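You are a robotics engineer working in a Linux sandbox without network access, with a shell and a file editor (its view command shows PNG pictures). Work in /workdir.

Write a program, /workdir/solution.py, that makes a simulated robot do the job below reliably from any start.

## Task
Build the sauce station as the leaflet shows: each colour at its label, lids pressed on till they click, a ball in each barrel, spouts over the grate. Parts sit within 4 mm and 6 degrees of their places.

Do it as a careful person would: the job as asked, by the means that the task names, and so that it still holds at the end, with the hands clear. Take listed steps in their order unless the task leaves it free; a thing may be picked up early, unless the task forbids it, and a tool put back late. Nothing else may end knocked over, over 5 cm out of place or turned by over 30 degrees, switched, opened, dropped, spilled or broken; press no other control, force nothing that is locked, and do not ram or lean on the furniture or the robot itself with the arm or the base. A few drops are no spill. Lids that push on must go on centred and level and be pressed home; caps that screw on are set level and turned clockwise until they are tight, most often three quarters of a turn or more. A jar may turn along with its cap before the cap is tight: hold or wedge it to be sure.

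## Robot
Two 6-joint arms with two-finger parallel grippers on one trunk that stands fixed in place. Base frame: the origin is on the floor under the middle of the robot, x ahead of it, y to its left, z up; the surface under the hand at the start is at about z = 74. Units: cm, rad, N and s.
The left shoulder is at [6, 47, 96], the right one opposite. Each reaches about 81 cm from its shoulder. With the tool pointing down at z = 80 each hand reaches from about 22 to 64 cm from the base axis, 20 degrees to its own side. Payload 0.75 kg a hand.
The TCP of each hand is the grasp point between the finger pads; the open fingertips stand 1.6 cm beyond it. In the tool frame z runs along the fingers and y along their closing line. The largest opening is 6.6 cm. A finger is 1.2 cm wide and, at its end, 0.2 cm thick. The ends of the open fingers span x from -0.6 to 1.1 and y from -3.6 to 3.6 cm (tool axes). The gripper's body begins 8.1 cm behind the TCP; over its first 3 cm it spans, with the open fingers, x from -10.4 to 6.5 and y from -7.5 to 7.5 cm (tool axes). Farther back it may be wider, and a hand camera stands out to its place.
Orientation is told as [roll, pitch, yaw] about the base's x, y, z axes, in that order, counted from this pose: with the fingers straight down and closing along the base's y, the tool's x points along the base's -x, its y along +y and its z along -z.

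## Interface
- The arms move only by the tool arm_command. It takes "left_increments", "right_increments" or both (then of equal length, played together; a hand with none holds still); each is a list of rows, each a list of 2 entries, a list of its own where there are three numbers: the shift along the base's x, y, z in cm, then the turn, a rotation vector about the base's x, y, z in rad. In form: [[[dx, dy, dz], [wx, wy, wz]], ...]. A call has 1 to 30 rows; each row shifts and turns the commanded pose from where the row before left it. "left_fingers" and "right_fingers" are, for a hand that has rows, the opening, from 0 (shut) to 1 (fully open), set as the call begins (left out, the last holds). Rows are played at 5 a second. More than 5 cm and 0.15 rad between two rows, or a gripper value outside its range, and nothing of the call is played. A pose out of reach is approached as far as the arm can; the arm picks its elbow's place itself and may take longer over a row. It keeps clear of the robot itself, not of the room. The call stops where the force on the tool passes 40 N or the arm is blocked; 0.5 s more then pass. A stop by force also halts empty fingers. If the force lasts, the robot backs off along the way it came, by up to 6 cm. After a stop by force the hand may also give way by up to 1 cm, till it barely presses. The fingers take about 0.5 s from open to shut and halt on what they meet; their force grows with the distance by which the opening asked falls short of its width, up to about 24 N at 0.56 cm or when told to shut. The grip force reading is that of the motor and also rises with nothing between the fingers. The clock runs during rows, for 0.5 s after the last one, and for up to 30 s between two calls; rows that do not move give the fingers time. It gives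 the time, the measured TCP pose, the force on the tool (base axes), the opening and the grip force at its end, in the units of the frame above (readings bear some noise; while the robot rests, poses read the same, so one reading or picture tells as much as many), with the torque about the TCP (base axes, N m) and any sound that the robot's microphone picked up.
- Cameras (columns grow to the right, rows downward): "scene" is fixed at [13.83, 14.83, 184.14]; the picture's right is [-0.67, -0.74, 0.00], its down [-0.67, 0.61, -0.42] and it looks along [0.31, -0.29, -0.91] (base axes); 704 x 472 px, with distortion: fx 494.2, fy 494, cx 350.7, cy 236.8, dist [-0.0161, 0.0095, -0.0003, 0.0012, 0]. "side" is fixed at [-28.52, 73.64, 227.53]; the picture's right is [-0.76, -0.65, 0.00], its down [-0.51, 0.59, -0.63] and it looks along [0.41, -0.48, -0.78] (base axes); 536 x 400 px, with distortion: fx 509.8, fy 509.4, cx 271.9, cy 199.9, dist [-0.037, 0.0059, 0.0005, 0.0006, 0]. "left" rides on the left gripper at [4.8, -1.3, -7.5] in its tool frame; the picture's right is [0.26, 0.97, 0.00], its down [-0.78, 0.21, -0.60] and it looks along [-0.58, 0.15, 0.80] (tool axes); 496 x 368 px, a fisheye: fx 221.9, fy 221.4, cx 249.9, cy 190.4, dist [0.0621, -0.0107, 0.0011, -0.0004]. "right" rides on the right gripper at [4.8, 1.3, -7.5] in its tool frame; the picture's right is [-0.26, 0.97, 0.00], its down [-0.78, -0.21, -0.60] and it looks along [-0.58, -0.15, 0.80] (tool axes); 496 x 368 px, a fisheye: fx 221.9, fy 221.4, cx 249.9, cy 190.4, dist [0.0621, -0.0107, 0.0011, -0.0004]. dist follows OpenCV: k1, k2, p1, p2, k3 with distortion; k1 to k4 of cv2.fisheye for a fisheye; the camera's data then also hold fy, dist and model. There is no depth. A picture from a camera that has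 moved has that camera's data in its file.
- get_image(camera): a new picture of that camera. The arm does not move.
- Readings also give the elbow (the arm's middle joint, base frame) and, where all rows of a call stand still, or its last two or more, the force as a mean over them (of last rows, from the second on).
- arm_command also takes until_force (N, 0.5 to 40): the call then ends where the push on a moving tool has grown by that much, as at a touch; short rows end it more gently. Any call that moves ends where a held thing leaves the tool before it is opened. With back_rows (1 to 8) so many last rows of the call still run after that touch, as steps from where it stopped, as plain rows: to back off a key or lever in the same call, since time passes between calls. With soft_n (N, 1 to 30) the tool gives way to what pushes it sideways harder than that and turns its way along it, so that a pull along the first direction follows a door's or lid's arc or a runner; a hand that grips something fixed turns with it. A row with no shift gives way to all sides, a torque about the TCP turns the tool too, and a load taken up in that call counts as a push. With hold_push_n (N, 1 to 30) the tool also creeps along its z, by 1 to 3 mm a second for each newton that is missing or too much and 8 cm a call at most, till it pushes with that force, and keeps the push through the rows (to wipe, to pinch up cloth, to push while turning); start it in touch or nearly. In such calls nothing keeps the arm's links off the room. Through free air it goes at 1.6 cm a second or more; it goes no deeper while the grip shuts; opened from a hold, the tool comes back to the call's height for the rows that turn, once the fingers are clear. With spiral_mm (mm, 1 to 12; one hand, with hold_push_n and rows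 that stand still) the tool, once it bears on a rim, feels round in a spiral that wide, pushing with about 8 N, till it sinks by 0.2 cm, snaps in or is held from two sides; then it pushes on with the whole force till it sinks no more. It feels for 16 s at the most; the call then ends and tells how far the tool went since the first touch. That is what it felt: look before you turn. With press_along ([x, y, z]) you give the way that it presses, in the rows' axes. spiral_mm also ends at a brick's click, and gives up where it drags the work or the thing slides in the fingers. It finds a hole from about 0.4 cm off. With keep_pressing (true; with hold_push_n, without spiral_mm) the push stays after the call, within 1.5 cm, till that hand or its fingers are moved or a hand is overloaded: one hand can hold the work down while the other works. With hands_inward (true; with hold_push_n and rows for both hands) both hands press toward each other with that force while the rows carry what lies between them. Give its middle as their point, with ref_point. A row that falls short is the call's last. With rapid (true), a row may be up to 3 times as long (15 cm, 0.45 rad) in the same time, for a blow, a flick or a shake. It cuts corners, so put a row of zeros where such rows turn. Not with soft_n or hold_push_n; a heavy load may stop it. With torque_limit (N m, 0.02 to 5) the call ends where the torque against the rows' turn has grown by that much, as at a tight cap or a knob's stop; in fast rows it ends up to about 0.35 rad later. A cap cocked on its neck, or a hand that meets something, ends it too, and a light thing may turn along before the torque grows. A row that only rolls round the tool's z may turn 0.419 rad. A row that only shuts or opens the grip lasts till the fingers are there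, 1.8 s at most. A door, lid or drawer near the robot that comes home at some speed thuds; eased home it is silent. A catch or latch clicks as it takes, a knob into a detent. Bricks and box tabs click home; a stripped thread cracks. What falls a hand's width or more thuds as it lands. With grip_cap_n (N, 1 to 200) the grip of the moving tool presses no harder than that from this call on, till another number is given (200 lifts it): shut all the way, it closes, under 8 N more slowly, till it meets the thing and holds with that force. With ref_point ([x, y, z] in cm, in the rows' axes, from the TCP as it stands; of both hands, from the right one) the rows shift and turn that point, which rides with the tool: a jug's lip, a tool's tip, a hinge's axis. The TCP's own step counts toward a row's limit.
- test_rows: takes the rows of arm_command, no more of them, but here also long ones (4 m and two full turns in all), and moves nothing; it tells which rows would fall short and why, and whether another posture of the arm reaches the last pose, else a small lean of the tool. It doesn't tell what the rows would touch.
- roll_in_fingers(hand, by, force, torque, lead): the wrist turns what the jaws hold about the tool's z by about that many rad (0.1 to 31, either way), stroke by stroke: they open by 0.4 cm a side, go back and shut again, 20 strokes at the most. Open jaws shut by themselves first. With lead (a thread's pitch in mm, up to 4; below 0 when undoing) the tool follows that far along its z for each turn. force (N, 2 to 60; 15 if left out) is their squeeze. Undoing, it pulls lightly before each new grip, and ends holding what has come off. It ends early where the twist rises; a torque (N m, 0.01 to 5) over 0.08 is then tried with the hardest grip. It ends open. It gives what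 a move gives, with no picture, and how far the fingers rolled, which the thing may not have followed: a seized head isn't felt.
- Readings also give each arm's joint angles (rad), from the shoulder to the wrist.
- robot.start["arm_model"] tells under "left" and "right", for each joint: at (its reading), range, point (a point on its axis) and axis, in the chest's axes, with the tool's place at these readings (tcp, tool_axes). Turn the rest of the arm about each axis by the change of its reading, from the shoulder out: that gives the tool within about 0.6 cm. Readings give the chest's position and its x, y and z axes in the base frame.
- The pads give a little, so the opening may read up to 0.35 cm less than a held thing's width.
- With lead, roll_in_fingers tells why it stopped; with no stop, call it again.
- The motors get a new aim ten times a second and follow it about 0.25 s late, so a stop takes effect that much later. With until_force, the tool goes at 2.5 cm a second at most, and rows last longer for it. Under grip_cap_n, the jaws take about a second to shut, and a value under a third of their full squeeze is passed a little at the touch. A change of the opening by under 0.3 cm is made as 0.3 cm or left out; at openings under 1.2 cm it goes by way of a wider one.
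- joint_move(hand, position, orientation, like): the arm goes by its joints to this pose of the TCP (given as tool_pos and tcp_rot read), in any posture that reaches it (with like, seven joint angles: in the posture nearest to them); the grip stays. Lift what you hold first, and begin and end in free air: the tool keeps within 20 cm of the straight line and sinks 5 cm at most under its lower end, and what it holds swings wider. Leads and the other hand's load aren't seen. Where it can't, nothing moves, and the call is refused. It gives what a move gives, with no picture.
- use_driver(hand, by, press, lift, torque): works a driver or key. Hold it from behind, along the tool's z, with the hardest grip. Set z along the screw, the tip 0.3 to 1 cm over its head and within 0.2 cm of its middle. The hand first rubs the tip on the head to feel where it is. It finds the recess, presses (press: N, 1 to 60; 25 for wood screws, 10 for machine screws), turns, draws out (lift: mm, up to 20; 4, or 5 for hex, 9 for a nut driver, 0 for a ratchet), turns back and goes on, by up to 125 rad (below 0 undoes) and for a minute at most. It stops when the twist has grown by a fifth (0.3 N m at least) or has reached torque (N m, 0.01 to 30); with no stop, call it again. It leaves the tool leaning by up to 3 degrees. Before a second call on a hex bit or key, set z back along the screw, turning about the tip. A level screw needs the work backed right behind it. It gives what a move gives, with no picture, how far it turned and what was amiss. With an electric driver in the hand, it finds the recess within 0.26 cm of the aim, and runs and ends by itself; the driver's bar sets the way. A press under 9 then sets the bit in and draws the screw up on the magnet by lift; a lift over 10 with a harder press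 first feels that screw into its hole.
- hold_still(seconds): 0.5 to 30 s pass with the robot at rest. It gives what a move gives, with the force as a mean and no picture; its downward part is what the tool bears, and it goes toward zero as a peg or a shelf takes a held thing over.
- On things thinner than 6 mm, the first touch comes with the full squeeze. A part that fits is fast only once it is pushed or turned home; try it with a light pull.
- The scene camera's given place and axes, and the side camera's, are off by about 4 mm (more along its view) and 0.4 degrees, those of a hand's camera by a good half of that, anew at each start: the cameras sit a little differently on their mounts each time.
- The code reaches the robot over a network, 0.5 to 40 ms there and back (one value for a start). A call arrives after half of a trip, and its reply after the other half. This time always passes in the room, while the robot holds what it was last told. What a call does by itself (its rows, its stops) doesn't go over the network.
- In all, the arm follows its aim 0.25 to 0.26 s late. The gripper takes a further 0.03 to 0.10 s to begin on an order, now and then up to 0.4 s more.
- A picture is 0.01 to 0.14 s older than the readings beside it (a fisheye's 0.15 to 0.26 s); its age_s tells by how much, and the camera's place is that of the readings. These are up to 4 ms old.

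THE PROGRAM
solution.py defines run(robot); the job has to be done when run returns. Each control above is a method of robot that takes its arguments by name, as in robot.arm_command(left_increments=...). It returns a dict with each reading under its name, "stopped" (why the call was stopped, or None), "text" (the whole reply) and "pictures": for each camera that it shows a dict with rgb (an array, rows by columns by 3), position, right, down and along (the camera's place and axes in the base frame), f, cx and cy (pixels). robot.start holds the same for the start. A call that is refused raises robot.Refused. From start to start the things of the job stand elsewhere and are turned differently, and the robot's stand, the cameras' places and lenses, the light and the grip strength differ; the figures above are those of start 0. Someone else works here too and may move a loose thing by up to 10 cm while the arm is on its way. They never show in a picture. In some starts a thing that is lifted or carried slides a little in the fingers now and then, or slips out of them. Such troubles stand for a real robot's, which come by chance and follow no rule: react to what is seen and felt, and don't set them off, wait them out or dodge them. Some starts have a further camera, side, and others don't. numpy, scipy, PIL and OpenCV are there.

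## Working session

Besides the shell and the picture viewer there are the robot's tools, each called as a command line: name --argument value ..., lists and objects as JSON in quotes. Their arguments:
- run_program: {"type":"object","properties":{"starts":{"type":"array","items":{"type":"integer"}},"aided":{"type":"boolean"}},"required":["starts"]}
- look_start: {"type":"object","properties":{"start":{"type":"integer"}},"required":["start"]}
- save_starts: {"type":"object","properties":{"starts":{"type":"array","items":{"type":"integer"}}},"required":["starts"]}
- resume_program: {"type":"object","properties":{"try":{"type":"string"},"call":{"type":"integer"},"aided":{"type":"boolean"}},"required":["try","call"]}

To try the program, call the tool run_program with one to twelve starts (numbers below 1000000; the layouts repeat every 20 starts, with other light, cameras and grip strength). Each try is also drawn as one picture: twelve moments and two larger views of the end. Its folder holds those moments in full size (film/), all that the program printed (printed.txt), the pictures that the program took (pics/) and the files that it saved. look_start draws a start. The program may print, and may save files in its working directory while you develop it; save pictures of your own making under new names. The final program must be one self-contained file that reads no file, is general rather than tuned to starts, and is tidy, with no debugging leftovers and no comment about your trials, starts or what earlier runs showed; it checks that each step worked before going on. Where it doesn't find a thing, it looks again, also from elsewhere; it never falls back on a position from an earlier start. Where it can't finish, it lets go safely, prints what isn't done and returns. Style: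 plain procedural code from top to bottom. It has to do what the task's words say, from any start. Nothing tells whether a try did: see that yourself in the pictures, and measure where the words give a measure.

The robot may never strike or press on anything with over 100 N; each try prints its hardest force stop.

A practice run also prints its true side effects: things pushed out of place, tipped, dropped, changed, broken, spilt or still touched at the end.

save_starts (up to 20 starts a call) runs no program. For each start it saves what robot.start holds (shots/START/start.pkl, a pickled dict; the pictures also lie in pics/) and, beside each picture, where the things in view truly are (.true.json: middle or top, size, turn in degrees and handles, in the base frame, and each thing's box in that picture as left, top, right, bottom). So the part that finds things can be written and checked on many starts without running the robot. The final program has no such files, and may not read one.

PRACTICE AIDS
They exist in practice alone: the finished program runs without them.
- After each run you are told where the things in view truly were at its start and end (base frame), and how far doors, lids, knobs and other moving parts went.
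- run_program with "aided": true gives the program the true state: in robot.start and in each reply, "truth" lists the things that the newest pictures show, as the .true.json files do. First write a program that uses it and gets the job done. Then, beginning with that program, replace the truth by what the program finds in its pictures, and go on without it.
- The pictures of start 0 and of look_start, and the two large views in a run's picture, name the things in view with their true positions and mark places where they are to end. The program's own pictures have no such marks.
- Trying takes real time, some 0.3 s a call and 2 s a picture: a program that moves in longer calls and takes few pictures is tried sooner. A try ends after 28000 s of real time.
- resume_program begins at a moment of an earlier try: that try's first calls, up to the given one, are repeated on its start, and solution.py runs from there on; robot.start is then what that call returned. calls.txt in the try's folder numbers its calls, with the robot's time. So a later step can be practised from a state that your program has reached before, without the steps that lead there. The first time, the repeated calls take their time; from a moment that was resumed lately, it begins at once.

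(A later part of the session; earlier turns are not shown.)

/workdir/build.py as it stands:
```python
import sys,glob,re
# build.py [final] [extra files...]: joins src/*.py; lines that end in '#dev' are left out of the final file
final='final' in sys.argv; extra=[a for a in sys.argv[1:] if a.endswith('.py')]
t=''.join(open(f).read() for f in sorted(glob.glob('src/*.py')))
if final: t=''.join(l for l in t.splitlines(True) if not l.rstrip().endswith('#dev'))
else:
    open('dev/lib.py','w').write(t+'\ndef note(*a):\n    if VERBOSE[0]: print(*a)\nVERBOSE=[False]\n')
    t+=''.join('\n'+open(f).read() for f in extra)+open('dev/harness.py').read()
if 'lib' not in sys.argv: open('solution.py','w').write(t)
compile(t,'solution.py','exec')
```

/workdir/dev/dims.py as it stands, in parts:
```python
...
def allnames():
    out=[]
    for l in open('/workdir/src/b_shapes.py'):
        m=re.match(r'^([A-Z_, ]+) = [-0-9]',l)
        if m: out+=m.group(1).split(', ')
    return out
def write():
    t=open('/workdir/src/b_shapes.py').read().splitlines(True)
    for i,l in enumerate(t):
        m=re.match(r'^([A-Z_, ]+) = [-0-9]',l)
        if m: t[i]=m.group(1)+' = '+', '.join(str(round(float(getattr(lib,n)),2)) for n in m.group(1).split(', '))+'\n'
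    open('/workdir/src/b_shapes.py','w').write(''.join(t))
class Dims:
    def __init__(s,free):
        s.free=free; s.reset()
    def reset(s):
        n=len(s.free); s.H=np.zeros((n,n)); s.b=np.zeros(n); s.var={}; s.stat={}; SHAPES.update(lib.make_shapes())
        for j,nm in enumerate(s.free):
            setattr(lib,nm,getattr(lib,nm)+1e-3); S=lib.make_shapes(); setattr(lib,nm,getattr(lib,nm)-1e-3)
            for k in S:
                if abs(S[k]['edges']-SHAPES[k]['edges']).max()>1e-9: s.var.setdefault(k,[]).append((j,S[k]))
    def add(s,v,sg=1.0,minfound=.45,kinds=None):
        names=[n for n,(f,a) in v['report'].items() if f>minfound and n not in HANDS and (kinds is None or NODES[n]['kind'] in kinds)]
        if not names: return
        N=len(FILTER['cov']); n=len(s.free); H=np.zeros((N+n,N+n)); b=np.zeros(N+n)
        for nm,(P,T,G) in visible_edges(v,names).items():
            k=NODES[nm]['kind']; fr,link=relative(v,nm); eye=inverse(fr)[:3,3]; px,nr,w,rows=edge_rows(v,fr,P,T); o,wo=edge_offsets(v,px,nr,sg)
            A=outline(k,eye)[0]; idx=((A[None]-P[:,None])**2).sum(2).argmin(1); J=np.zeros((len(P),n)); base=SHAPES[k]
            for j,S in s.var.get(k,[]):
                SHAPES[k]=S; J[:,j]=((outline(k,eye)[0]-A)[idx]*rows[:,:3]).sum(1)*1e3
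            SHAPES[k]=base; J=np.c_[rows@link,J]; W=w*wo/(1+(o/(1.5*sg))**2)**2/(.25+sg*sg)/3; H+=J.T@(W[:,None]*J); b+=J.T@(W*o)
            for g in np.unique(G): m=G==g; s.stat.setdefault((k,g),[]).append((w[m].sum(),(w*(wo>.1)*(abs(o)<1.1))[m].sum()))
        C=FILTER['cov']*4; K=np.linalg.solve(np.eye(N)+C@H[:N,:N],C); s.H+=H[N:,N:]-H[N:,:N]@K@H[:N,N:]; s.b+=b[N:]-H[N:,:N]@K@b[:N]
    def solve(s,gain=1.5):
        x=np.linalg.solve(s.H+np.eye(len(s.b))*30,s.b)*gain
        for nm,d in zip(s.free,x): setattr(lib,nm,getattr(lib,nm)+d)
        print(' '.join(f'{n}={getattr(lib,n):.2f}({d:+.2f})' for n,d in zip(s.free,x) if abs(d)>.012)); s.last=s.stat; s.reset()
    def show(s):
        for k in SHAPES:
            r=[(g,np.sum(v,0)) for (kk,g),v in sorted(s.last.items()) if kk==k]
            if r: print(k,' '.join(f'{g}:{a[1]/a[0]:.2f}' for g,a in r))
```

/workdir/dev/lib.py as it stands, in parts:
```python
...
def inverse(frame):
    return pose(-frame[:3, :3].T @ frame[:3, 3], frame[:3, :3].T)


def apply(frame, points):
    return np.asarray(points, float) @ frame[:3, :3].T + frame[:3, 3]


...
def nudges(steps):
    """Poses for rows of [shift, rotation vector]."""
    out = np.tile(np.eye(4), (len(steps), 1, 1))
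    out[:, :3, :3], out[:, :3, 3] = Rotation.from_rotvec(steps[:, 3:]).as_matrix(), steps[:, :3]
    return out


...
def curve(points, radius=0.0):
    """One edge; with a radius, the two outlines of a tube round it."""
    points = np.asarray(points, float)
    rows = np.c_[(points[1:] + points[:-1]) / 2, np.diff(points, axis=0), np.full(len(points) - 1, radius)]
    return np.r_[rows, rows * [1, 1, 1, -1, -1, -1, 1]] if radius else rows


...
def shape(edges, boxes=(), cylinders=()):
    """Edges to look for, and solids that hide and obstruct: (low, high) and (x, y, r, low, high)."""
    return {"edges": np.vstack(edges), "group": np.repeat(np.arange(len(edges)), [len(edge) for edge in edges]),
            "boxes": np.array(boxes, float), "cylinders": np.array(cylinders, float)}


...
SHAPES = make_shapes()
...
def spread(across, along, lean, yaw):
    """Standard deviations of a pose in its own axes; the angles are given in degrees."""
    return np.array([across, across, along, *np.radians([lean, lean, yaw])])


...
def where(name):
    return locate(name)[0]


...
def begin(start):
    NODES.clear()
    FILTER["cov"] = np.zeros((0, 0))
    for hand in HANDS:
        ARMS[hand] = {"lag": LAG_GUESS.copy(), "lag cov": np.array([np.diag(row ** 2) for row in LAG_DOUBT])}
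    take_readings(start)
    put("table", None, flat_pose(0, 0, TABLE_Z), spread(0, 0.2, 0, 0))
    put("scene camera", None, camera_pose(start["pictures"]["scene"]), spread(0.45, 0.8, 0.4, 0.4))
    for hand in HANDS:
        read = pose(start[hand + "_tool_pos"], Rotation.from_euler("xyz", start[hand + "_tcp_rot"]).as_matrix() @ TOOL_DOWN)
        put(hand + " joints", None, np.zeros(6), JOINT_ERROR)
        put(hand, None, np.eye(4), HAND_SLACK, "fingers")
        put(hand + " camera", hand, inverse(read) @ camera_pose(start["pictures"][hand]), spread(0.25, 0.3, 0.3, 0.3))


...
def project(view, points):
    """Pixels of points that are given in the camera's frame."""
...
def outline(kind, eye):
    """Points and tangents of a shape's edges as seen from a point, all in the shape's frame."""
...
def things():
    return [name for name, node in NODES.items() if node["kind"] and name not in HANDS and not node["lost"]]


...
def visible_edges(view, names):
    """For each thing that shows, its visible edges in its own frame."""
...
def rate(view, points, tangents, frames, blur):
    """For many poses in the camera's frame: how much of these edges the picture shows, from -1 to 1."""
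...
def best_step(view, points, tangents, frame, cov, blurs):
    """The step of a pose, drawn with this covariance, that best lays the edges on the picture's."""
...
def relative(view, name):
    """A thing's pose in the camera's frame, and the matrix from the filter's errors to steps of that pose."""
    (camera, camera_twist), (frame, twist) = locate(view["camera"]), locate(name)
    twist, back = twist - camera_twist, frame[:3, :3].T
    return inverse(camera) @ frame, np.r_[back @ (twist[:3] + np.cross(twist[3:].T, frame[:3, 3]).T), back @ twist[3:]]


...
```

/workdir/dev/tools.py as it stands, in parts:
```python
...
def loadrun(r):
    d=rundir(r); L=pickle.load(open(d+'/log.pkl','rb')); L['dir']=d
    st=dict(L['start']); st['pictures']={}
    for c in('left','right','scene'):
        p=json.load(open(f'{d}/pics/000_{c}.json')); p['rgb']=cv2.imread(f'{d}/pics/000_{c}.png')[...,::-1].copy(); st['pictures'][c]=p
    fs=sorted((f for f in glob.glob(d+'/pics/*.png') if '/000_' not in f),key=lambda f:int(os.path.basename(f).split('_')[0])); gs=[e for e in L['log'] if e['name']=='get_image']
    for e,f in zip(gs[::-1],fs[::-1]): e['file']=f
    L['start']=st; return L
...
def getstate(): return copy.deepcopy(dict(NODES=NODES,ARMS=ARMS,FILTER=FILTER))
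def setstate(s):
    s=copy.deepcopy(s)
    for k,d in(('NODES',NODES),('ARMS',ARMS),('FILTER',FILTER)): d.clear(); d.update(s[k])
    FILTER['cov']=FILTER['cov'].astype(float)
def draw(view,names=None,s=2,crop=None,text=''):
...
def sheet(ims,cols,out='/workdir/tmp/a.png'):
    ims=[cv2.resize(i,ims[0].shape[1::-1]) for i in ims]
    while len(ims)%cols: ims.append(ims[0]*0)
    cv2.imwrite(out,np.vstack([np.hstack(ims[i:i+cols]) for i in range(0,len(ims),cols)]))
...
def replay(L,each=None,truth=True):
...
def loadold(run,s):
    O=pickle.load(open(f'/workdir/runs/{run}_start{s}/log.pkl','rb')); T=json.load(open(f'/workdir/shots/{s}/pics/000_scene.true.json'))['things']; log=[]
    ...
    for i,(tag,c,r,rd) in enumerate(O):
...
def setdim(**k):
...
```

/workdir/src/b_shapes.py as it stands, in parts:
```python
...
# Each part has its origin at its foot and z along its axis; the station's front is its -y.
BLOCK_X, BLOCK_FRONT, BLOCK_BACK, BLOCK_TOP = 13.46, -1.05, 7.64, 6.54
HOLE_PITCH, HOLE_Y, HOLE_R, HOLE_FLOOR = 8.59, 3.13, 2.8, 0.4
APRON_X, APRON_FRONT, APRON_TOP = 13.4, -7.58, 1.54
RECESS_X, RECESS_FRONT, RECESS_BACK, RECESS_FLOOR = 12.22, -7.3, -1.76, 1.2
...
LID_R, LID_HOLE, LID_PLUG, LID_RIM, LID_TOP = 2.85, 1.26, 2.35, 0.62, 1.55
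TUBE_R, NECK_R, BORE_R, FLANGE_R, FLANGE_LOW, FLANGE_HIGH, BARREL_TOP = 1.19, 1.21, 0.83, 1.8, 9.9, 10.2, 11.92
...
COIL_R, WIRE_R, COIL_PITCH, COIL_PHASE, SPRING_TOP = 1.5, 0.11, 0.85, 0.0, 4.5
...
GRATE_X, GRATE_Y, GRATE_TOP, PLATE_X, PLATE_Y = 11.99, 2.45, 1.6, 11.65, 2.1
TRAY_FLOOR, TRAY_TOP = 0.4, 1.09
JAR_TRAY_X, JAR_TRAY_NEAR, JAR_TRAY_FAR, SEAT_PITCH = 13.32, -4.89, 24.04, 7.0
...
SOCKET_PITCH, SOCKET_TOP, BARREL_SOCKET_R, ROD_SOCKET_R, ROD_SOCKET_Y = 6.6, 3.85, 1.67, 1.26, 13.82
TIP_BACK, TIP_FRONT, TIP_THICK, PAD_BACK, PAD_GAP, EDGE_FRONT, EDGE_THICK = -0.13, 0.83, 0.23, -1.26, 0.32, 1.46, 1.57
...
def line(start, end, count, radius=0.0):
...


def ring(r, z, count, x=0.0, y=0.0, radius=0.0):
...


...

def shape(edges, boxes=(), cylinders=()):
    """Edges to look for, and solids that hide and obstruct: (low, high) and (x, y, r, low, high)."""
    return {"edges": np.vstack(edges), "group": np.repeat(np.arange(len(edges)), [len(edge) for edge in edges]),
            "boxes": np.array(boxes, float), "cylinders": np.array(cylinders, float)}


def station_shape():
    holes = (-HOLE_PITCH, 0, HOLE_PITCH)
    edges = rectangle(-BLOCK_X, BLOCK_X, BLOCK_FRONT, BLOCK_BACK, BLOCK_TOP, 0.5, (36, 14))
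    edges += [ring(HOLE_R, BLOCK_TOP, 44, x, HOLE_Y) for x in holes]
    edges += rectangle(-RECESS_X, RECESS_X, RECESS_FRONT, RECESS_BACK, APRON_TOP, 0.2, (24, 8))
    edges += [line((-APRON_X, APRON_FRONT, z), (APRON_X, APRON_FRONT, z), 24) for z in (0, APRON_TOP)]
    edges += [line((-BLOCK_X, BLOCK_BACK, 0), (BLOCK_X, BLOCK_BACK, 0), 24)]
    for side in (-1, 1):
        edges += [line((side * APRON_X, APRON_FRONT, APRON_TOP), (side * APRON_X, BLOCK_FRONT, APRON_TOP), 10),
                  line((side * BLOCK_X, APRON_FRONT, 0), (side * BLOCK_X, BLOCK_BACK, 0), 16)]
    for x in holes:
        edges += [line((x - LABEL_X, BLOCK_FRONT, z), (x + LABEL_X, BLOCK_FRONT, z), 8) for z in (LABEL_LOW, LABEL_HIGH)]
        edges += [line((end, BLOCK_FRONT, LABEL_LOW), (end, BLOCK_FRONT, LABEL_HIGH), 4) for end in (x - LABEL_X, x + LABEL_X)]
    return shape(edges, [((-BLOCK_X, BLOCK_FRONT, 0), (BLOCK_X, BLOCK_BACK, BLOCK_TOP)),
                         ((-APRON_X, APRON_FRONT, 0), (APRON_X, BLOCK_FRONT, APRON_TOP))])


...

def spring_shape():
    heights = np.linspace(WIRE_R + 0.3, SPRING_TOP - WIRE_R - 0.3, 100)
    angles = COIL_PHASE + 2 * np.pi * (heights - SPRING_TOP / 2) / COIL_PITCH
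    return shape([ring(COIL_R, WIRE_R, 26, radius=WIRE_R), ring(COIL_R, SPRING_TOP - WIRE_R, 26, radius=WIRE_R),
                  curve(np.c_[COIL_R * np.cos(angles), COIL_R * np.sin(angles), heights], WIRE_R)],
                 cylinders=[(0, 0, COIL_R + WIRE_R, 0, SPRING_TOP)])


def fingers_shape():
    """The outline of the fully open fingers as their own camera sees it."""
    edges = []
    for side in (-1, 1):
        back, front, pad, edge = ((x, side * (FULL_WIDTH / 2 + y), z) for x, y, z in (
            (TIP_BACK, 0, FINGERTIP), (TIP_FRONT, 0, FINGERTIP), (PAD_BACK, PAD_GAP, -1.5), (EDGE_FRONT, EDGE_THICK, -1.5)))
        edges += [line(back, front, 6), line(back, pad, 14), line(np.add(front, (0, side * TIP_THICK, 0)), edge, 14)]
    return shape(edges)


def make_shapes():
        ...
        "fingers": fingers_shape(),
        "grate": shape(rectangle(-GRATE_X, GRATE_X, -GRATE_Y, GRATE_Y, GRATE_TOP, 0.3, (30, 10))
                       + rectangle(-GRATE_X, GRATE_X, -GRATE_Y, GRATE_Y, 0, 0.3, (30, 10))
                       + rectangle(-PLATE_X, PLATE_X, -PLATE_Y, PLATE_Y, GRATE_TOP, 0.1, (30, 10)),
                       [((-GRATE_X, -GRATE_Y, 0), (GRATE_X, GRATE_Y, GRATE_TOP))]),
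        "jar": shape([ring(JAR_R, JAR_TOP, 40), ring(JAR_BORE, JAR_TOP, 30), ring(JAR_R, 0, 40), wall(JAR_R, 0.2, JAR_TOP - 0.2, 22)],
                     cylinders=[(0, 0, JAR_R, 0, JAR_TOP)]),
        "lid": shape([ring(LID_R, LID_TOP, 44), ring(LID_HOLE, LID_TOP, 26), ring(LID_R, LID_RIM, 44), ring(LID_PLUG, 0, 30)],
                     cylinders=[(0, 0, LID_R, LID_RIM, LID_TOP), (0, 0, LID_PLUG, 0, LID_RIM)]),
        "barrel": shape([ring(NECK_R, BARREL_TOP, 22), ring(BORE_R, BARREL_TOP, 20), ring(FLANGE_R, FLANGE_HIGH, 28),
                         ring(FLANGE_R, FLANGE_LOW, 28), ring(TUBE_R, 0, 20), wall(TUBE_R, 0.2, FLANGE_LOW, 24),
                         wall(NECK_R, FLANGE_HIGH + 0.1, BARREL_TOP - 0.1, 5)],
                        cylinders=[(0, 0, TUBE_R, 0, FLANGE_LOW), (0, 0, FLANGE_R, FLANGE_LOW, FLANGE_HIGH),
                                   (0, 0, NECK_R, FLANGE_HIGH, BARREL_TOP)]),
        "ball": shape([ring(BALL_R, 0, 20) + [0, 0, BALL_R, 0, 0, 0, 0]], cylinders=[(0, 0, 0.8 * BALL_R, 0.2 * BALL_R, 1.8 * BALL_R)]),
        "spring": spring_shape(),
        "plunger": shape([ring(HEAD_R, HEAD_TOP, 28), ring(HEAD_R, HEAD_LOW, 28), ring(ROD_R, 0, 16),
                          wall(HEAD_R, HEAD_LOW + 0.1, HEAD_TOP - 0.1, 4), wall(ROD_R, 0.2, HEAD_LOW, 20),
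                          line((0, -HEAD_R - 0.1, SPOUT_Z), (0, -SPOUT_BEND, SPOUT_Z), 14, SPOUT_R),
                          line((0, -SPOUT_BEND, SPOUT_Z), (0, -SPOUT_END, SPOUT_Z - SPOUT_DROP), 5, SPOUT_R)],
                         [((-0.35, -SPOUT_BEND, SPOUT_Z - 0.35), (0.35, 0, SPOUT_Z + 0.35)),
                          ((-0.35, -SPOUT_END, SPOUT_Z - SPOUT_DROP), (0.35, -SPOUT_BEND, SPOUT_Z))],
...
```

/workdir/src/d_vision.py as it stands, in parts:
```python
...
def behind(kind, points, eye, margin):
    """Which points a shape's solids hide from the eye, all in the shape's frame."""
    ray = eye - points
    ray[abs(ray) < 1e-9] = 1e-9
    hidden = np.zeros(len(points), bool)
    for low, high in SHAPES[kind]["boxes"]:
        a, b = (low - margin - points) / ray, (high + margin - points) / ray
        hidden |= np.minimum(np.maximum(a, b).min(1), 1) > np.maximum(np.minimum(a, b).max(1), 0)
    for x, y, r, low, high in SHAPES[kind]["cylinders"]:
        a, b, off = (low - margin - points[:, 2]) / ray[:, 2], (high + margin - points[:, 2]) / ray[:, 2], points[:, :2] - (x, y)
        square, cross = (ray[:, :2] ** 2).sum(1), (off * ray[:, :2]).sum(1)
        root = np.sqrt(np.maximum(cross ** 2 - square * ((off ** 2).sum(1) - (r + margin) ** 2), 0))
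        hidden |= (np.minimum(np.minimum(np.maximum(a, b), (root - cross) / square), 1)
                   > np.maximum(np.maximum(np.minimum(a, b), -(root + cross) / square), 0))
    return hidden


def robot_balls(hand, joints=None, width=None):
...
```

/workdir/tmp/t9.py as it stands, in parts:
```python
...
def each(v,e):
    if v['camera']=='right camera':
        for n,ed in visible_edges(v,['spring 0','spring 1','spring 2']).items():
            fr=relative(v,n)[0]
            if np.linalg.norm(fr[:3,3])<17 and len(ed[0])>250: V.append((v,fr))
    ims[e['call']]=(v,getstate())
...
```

View /workdir/tmp/a.png

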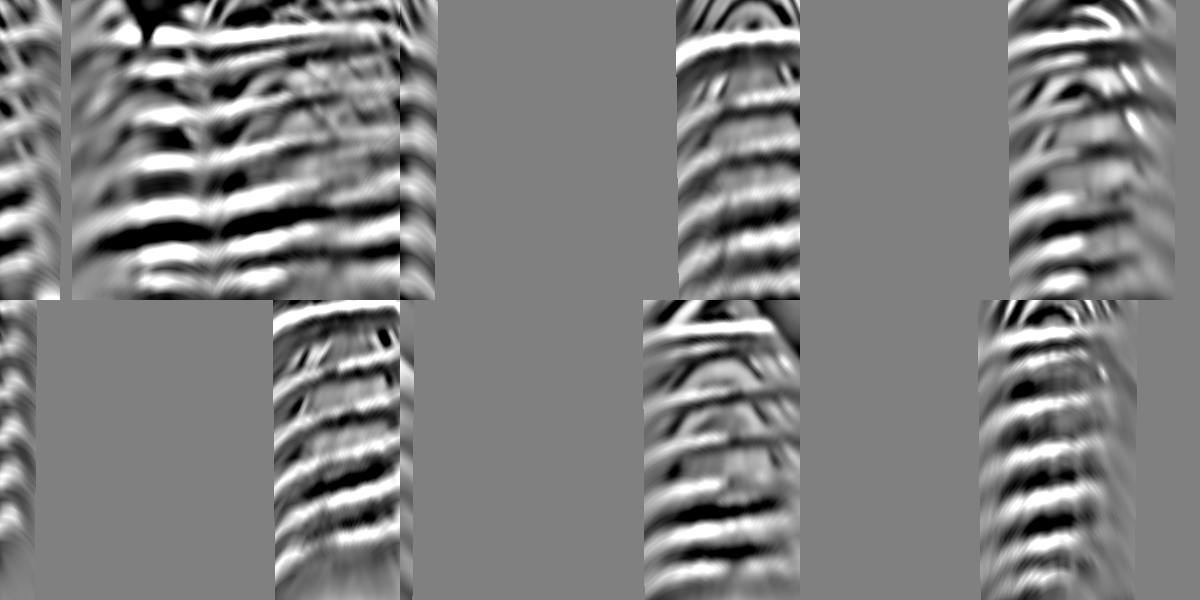

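```bash
cd /workdir; cat > tmp/t10.py <<'E'
from dims import *
V=[]
def each(v,e):
    if v['camera']=='right camera':
        for n,ed in visible_edges(v,['spring 0','spring 1','spring 2']).items():
            fr=relative(v,n)[0]
            if np.linalg.norm(fr[:3,3])<24 and len(ed[0])>250: V.append((v,fr))
of=lib.observe
import tools
tools.observe=lambda v:of(v,[n for n in things() if 'spring' not in n])
for s in(0,1): replay(loadold('004',s),each)
def mk(p):
    R,w,top,N,d,ph,z0=p; t=np.linspace(0,N,150); z=np.interp(t,[0,d,N-d,N],[z0,z0+2*w*d,top-w-2*w*d,top-w]); a=ph+2*np.pi*t
    SHAPES['t']=shape([curve(np.c_[R*np.cos(a),R*np.sin(a),z],w)])
m=np.array([1.43,.1,4.42,6.8,1,0,.1]); sd=np.array([.04,.015,.08,.4,.2,2,.05]); C=np.diag(sd**2); rng=np.random.default_rng(1); V0=list(V)
for it in range(9):
    P=rng.multivariate_normal(m,C,400); sc=[]
    for p in P: mk(p); sc.append(np.mean([rate(v,*outline('t',inverse(fr)[:3,3]),fr[None],.8)[0] for v,fr in V]))
    B=P[np.argsort(sc)[::-1][:25]]; m=B.mean(0); C=np.cov(B.T)*1.3+np.diag((sd*.06)**2); print(m,np.sqrt(np.diag(C)),max(sc))
    if it>=2:
        mk(B[0]); V=[(v,fr@nudges(best_step(v,*outline('t',inverse(fr)[:3,3]),fr,np.diag(spread(.1,.04,.3,2)**2),(1,1,.8,.8))[None])[0]) for v,fr in V0]
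mk(m); ims=[]
for (v,fr),(_,f0) in zip(V,V0):
    im=cv2.resize((255*(v['rgb'][...,::-1]/255.)**.7).astype(np.uint8),None,fx=5,fy=5,interpolation=cv2.INTER_CUBIC); c=(project(v,apply(fr,(0,0,2.2)))*5).astype(int)
    for u in project(v,apply(fr,SHAPES['t']['edges'][:149,:3])): cv2.circle(im,tuple(np.round(u*5+2).astype(int)),2,(0,0,255),-1)
    ims.append(cv2.copyMakeBorder(im,300,300,300,300,0)[c[1]+90:c[1]+510,c[0]+90:c[0]+510][::-1,::-1]); print((inverse(f0)@fr)[:3,3])
sheet(ims,4)
E
./py tmp/t10.py
```

```text
[1.45 0.09 4.44 6.8  1.02 0.55 0.12] [0.04 0.01 0.06 0.35 0.2  2.64 0.06] 0.31678972
[1.45 0.08 4.43 6.82 1.06 0.88 0.13] [0.04 0.01 0.05 0.41 0.2  2.71 0.06] 0.32268938
[1.45 0.08 4.41 6.61 0.94 2.18 0.15] [0.04 0.01 0.04 0.46 0.17 1.54 0.05] 0.32313746
[1.47 0.07 4.41 6.8  0.93 1.39 0.13] [0.02 0.01 0.03 0.53 0.2  1.7  0.04] 0.35306948
[1.48 0.08 4.39 6.5  0.82 2.18 0.15] [0.01 0.01 0.02 0.24 0.13 0.78 0.02] 0.35897204
[1.48 0.08 4.38 6.49 0.79 2.27 0.16] [0.01 0.   0.02 0.17 0.12 0.51 0.02] 0.36411014
[1.48 0.08 4.37 6.42 0.77 2.38 0.17] [0.01 0.   0.02 0.11 0.08 0.41 0.02] 0.3643297
[1.48 0.08 4.37 6.39 0.76 2.41 0.18] [0.01 0.   0.01 0.07 0.05 0.31 0.02] 0.36617336
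[1.49 0.08 4.37 6.4  0.76 2.44 0.2 ] [0.01 0.   0.01 0.09 0.05 0.33 0.02] 0.36726874
[ 0.   -0.03 -0.  ]
[ 0.01 -0.08 -0.01]
[-0.03 -0.05  0.01]
[ 0.04 -0.09 -0.02]
[-0.02 -0.07 -0.02]
[-0.04  0.11  0.  ]
[ 0.01  0.08 -0.01]
[-0.25  0.13  0.05]
```

View /workdir/tmp/a.png

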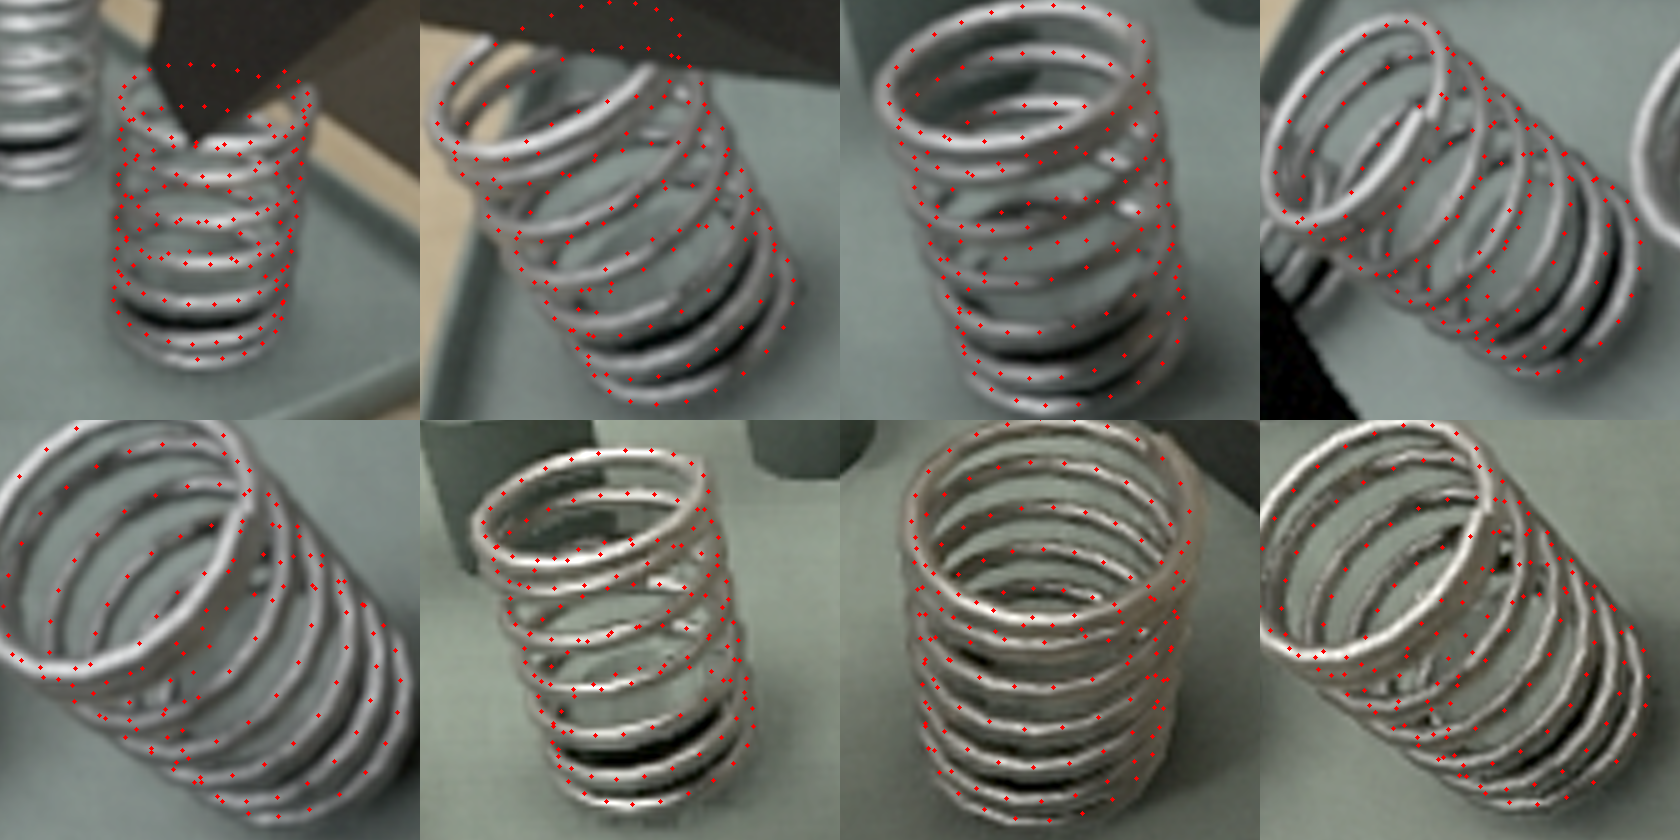

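```bash
cd /workdir; python - <<'E'
s=open('src/b_shapes.py').read()
def rep(a,b):
    global s
    assert a in s,a
    s=s.replace(a,b)
import re
s=re.sub(r"COIL_R, WIRE_R, COIL_PITCH.*\n","COIL_R, WIRE_R, COIL_LOW, COIL_HIGH, SPRING_TOP = 1.48, 0.09, 0.24, 4.17, 4.42\n",s)
a=s.index("def spring_shape"); b=s.index("def fingers_shape")
s=s[:a]+'''def spring_shape():
    turns = np.linspace(0, 7, 155)
    heights = np.interp(turns, (0, 1, 6, 7), (WIRE_R, COIL_LOW, COIL_HIGH, SPRING_TOP - WIRE_R))
    wire = np.c_[COIL_R * np.cos(2 * np.pi * turns), COIL_R * np.sin(2 * np.pi * turns), heights]
    return shape([curve(wire[first:first + 23], WIRE_R) for first in range(0, 154, 22)],
                 cylinders=[(0, 0, COIL_R + WIRE_R, 0, SPRING_TOP)], mouths=[(0, 0, COIL_R - WIRE_R, SPRING_TOP)])


'''+s[b:]
rep('''def shape(edges, boxes=(), cylinders=()):
    """Edges to look for, and solids that hide and obstruct: (low, high) and (x, y, r, low, high)."""''','''def shape(edges, boxes=(), cylinders=(), mouths=()):
    """Edges to look for; solids as (low, high) and (x, y, r, low, high); their openings as (x, y, r, z)."""''')
rep('''"cylinders": np.array(cylinders, float)}''','''"cylinders": np.array(cylinders, float), "mouths": mouths}''')
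s=re.sub(r"HOLE_PITCH, HOLE_Y, HOLE_R, HOLE_FLOOR = .*\n","HOLE_PITCH, HOLE_Y, HOLE_R, HOLE_MOUTH, HOLE_CHAMFER, HOLE_FLOOR = 8.6, 3.13, 2.75, 2.93, 0.18, 0.4\n",s)
rep("edges += [ring(HOLE_R, BLOCK_TOP, 44, x, HOLE_Y) for x in holes]","edges += [ring(r, z, 44, x, HOLE_Y) for x in holes for r, z in ((HOLE_MOUTH, BLOCK_TOP), (HOLE_R, BLOCK_TOP - HOLE_CHAMFER))]")
rep("(APRON_X, BLOCK_FRONT, APRON_TOP))])","(APRON_X, BLOCK_FRONT, APRON_TOP))],\n                 mouths=[(x, HOLE_Y, HOLE_MOUTH, BLOCK_TOP) for x in holes])")
rep("BLOCK_X, BLOCK_FRONT, BLOCK_BACK, BLOCK_TOP = 13.46, -1.05, 7.64, 6.54","BLOCK_X, BLOCK_FRONT, BLOCK_BACK, BLOCK_FOOT, BLOCK_TOP = 13.46, -1.05, 7.64, 0.3, 6.56")
rep("for z in (0, APRON_TOP)]","for z in (BLOCK_FOOT, APRON_TOP)]")
rep("line((-BLOCK_X, BLOCK_BACK, 0), (BLOCK_X, BLOCK_BACK, 0), 24)","line((-BLOCK_X, BLOCK_BACK, BLOCK_FOOT), (BLOCK_X, BLOCK_BACK, BLOCK_FOOT), 24)")
rep("line((side * BLOCK_X, APRON_FRONT, 0), (side * BLOCK_X, BLOCK_BACK, 0), 16)","line((side * BLOCK_X, APRON_FRONT, BLOCK_FOOT), (side * BLOCK_X, BLOCK_BACK, BLOCK_FOOT), 16)")
s=re.sub(r"TUBE_R, NECK_R, BORE_R, FLANGE_R.*\n","TUBE_R, NECK_R, FLANGE_R, FLANGE_LOW, FLANGE_HIGH, BARREL_TOP = 1.19, 1.2, 1.8, 9.9, 10.2, 11.95\nBORE_R, BORE_MOUTH, BORE_CHAMFER = 0.82, 0.97, 0.15\n",s)
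rep("ring(BORE_R, BARREL_TOP, 20), ring(FLANGE_R, FLANGE_HIGH, 28),","ring(BORE_MOUTH, BARREL_TOP, 20),\n                         ring(BORE_R, BARREL_TOP - BORE_CHAMFER, 20), ring(FLANGE_R, FLANGE_HIGH, 28),")
rep("(0, 0, NECK_R, FLANGE_HIGH, BARREL_TOP)]),","(0, 0, NECK_R, FLANGE_HIGH, BARREL_TOP)], mouths=[(0, 0, BORE_MOUTH, BARREL_TOP)]),")
rep("(0, 0, LID_PLUG, 0, LID_RIM)]),","(0, 0, LID_PLUG, 0, LID_RIM)], mouths=[(0, 0, LID_HOLE, LID_TOP)]),")
s=re.sub(r"GRATE_X, GRATE_Y, GRATE_TOP.*\n","GRATE_X, GRATE_Y, GRATE_TOP, PLATE_X, PLATE_Y = 12.0, 2.4, 1.5, 11.45, 1.95\n",s)
open('src/b_shapes.py','w').write(s)
s=open('src/d_vision.py').read()
rep('''0))
    return hidden
''','''0))
    for x, y, r, z in SHAPES[kind]["mouths"]:
        exits = points[:, :2] + ray[:, :2] * ((z - points[:, 2]) / ray[:, 2])[:, None]
        hidden &= (np.hypot(*(points[:, :2] - (x, y)).T) > r) | (np.hypot(*(exits - (x, y)).T) > r) | (eye[2] < z)
    return hidden
''')
open('src/d_vision.py','w').write(s)
s=open('dev/dims.py').read()
rep("W=w*wo/(1+(o/(1.5*sg))**2)**2/(.25+sg*sg)/3;","sc=np.linalg.norm(rows[:,:3],axis=1); J[:,N:]*=(sc>s.near)[:,None]; w=w*np.where(sc>s.near,1,.1); W=w*wo/(1+(o/(1.5*sg))**2)**2/(.25+sg*sg)/3;")
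rep("s.free=free; s.reset()","s.free=free; s.near=11; s.reset()")
open('dev/dims.py','w').write(s)
E
python build.py lib; cat > tmp/t8.py <<'E'
from dims import *
fixed='HOLE_FLOOR RECESS_FLOOR TRAY_FLOOR SEAT_PITCH TIP_BACK TIP_FRONT TIP_THICK PAD_BACK PAD_GAP EDGE_FRONT EDGE_THICK SOCKET_PITCH'.split()
D=Dims([n for n in allnames() if n not in fixed]); Ls=[loadold('004',0),loadold('004',1)]+[loadrun(s) for s in(2,27,36)]
for it,sg in enumerate((2,1.5,1.2,1,1)):
    for L in Ls: replay(L,lambda v,e: v['camera']!='scene camera' and D.add(v,sg,.35))
    if it<3: sys.stdout=open('/dev/null','w')
    D.solve(); sys.stdout=sys.__stdout__
D.show(); write()
E
time ./py tmp/t8.py; sed -n 6,24p src/b_shapes.py
```

```text
BLOCK_X, BLOCK_FRONT, BLOCK_BACK, BLOCK_FOOT, BLOCK_TOP = 13.46, -1.05, 7.64, 0.3, 6.56
HOLE_PITCH, HOLE_Y, HOLE_R, HOLE_MOUTH, HOLE_CHAMFER, HOLE_FLOOR = 8.6, 3.13, 2.75, 2.93, 0.18, 0.4
APRON_X, APRON_FRONT, APRON_TOP = 13.4, -7.58, 1.54
RECESS_X, RECESS_FRONT, RECESS_BACK, RECESS_FLOOR = 12.22, -7.3, -1.76, 1.2
LABEL_X, LABEL_LOW, LABEL_HIGH = 3.45, 3.53, 6.06
JAR_R, JAR_BORE, JAR_TOP = 2.6, 2.35, 9.91
LID_R, LID_HOLE, LID_PLUG, LID_RIM, LID_TOP = 2.85, 1.26, 2.35, 0.62, 1.55
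TUBE_R, NECK_R, FLANGE_R, FLANGE_LOW, FLANGE_HIGH, BARREL_TOP = 1.19, 1.2, 1.8, 9.9, 10.2, 11.95
BORE_R, BORE_MOUTH, BORE_CHAMFER = 0.82, 0.97, 0.15
BALL_R = 0.65
COIL_R, WIRE_R, COIL_LOW, COIL_HIGH, SPRING_TOP = 1.48, 0.09, 0.24, 4.17, 4.42
ROD_R, HEAD_R, HEAD_LOW, HEAD_TOP = 0.76, 1.66, 7.43, 9.41
SPOUT_R, SPOUT_Z, SPOUT_BEND, SPOUT_END, SPOUT_DROP = 0.43, 8.39, 6.46, 7.8, 1.46
GRATE_X, GRATE_Y, GRATE_TOP, PLATE_X, PLATE_Y = 12.0, 2.4, 1.5, 11.45, 1.95
TRAY_FLOOR, TRAY_TOP = 0.4, 1.09
JAR_TRAY_X, JAR_TRAY_NEAR, JAR_TRAY_FAR, SEAT_PITCH = 13.32, -4.89, 24.04, 7.0
PUMP_TRAY_LEFT, PUMP_TRAY_RIGHT, PUMP_TRAY_NEAR, PUMP_TRAY_FAR = -9.38, 17.25, -11.88, 17.88
SOCKET_PITCH, SOCKET_TOP, BARREL_SOCKET_R, ROD_SOCKET_R, ROD_SOCKET_Y = 6.6, 3.85, 1.67, 1.26, 13.82
TIP_BACK, TIP_FRONT, TIP_THICK, PAD_BACK, PAD_GAP, EDGE_FRONT, EDGE_THICK = -0.13, 0.83, 0.23, -1.26, 0.32, 1.46, 1.57Traceback (most recent call last):
  File "/workdir/build.py", line 10, in <module>
    compile(t,'solution.py','exec')
    ~~~~~~~^^^^^^^^^^^^^^^^^^^^^^^^
  File "solution.py", line 272
    }
    ^
SyntaxError: closing parenthesis '}' does not match opening parenthesis '(' on line 252
Traceback (most recent call last):
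  File "/workdir/tmp/t8.py", line 1, in <module>
    from dims import *
  File "/workdir/dev/dims.py", line 1, in <module>
    from tools import *
  File "/workdir/dev/tools.py", line 4, in <module>
    import lib
  File "/workdir/dev/lib.py", line 272
    }
    ^
SyntaxError: closing parenthesis '}' does not match opening parenthesis '(' on line 252

real	0m0.245s
user	0m0.302s
sys	0m0.040s
```

```bash
cd /workdir; sed -i 's/^\(                       \[((-GRATE_X, -GRATE_Y, 0), (GRATE_X, GRATE_Y, GRATE_TOP))\]\)*$/&/' src/b_shapes.py; sed -n '/^def make_shapes/,/^SHAPES/p' src/b_shapes.py | sed -n '7,12p'; sed -n 250,253p dev/lib.py
```

```text
        "grate": shape(rectangle(-GRATE_X, GRATE_X, -GRATE_Y, GRATE_Y, GRATE_TOP, 0.3, (30, 10))
                       + rectangle(-GRATE_X, GRATE_X, -GRATE_Y, GRATE_Y, 0, 0.3, (30, 10))
                       + rectangle(-PLATE_X, PLATE_X, -PLATE_Y, PLATE_Y, GRATE_TOP, 0.1, (30, 10)),
                       [((-GRATE_X, -GRATE_Y, 0), (GRATE_X, GRATE_Y, GRATE_TOP, PLATE_X, PLATE_Y = 12.0, 2.4, 1.5, 11.45, 1.95
        "jar": shape([ring(JAR_R, JAR_TOP, 40), ring(JAR_BORE, JAR_TOP, 30), ring(JAR_R, 0, 40), wall(JAR_R, 0.2, JAR_TOP - 0.2, 22)],
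                     cylinders=[(0, 0, JAR_R, 0, JAR_TOP)]),
                       + rectangle(-GRATE_X, GRATE_X, -GRATE_Y, GRATE_Y, 0, 0.3, (30, 10))
                       + rectangle(-PLATE_X, PLATE_X, -PLATE_Y, PLATE_Y, GRATE_TOP, 0.1, (30, 10)),
                       [((-GRATE_X, -GRATE_Y, 0), (GRATE_X, GRATE_Y, GRATE_TOP, PLATE_X, PLATE_Y = 12.0, 2.4, 1.5, 11.45, 1.95
        "jar": shape([ring(JAR_R, JAR_TOP, 40), ring(JAR_BORE, JAR_TOP, 30), ring(JAR_R, 0, 40), wall(JAR_R, 0.2, JAR_TOP - 0.2, 22)],
```

```bash
cd /workdir; sed -i 's/(GRATE_X, GRATE_Y, GRATE_TOP, PLATE_X, PLATE_Y = 12.0, 2.4, 1.5, 11.45, 1.95$/(GRATE_X, GRATE_Y, GRATE_TOP))]),/' src/b_shapes.py; python build.py lib; time ./py tmp/t8.py; sed -n 6,23p src/b_shapes.py
```

```text
FLANGE_LOW=9.75(-0.02) GRATE_Y=2.32(-0.01) PLATE_Y=1.94(-0.02) PUMP_TRAY_RIGHT=17.25(-0.02)
PUMP_TRAY_RIGHT=17.24(-0.01)
station 0:0.82 1:0.99 2:0.97 3:0.96 4:0.88 6:0.90 8:0.84 10:0.89 11:0.90 12:0.99 13:0.95 14:0.73 15:0.91 16:0.48 17:0.95 18:0.63 19:0.89 20:0.39 21:0.88 22:0.84 23:0.91 24:0.92 25:0.86 26:0.72 27:0.89 28:0.93 29:0.95 30:0.73 31:0.98 32:0.80
jar tray 0:0.94 1:0.68 2:0.99 3:0.97
pump tray 0:0.92 1:0.90 2:0.88 3:0.98 4:0.87 5:0.90 6:0.93 7:0.74 8:0.94 9:0.92 10:0.85 11:0.97 12:0.95 13:0.64 14:0.94 15:0.95 16:0.90 17:0.98 18:0.97 19:0.63 20:0.96 21:0.92
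grate 0:0.89 1:0.94 2:0.85 3:0.92 4:0.41 5:0.97 6:0.94 8:0.23 9:0.96 10:0.72 11:0.86
jar 0:0.83 1:0.89 2:0.86 3:0.85
lid 0:0.94 1:0.80 2:0.81 3:0.76
barrel 0:0.78 1:0.70 2:0.98 3:0.86 4:0.72 5:0.71 6:0.83 7:0.79
ball 0:0.63
spring 0:0.50 1:0.53 2:0.60 3:0.62 4:0.64 5:0.66 6:0.82
plunger 0:0.39 1:0.79 3:0.72 4:0.72 5:0.86 6:0.81
BLOCK_X, BLOCK_FRONT, BLOCK_BACK, BLOCK_FOOT, BLOCK_TOP = 13.5, -1.06, 7.66, 0.12, 6.53
HOLE_PITCH, HOLE_Y, HOLE_R, HOLE_MOUTH, HOLE_CHAMFER, HOLE_FLOOR = 8.59, 3.15, 2.95, 2.95, 0.27, 0.4
APRON_X, APRON_FRONT, APRON_TOP = 13.48, -7.56, 1.56
RECESS_X, RECESS_FRONT, RECESS_BACK, RECESS_FLOOR = 12.19, -7.26, -1.81, 1.2
LABEL_X, LABEL_LOW, LABEL_HIGH = 3.48, 3.44, 6.0
JAR_R, JAR_BORE, JAR_TOP = 2.7, 2.4, 9.88
LID_R, LID_HOLE, LID_PLUG, LID_RIM, LID_TOP = 2.85, 1.24, 2.29, 0.58, 1.56
TUBE_R, NECK_R, FLANGE_R, FLANGE_LOW, FLANGE_HIGH, BARREL_TOP = 1.19, 1.2, 1.8, 9.75, 10.14, 11.94
BORE_R, BORE_MOUTH, BORE_CHAMFER = 0.88, 0.88, 0.12
BALL_R = 0.68
COIL_R, WIRE_R, COIL_LOW, COIL_HIGH, SPRING_TOP = 1.49, 0.08, 0.28, 4.13, 4.44
ROD_R, HEAD_R, HEAD_LOW, HEAD_TOP = 0.78, 1.7, 7.36, 9.44
SPOUT_R, SPOUT_Z, SPOUT_BEND, SPOUT_END, SPOUT_DROP = 0.42, 8.37, 6.32, 7.66, 1.58
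GRATE_X, GRATE_Y, GRATE_TOP, PLATE_X, PLATE_Y = 11.89, 2.32, 1.67, 11.42, 1.94
TRAY_FLOOR, TRAY_TOP = 0.4, 1.07
JAR_TRAY_X, JAR_TRAY_NEAR, JAR_TRAY_FAR, SEAT_PITCH = 13.36, -4.96, 24.04, 7.0
PUMP_TRAY_LEFT, PUMP_TRAY_RIGHT, PUMP_TRAY_NEAR, PUMP_TRAY_FAR = -9.47, 17.24, -11.9, 17.78
SOCKET_PITCH, SOCKET_TOP, BARREL_SOCKET_R, ROD_SOCKET_R, ROD_SOCKET_Y = 6.6, 3.83, 1.69, 1.29, 13.79
real	2m20.455s
user	4m35.245s
sys	0m0.676s
```

```bash
cd /workdir; cat > tmp/t9.py <<'E'
from dims import *
setdim(BORE_R=.85,BORE_MOUTH=.96,BORE_CHAMFER=.12,HOLE_R=2.8,HOLE_MOUTH=2.95,HOLE_CHAMFER=.15); write()
ims={}
def each(v,e): ims[e['call']]=(v,getstate())
replay(loadold('004',1),each); print(list(ims))
out=[]
for c,n,p,h in((48,'station',(8.6,3,6.5),280),(109,'station',(0,3,6.5),220),(85,'jar 0',(0,0,9),200),(78,'lid 0',(0,0,1),200),(78,'ball 0',(0,0,.6),140),(94,'station',(-8.6,3,6.5),280)):
    v,s=ims[c]; setstate(s); out.append(draw(v,s=4,crop=(apply(where(n),p),h)))
sheet(out,3)
E
./py tmp/t9.py; python build.py lib
```

```text
[3, 5, 7, 9, 12, 17, 19, 24, 29, 33, 36, 41, 46, 48, 50, 53, 55, 58, 60, 63, 65, 67, 71, 73, 76, 78, 80, 82, 85, 87, 92, 94, 96, 99, 101, 104, 106, 109, 111, 113, 114]
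```

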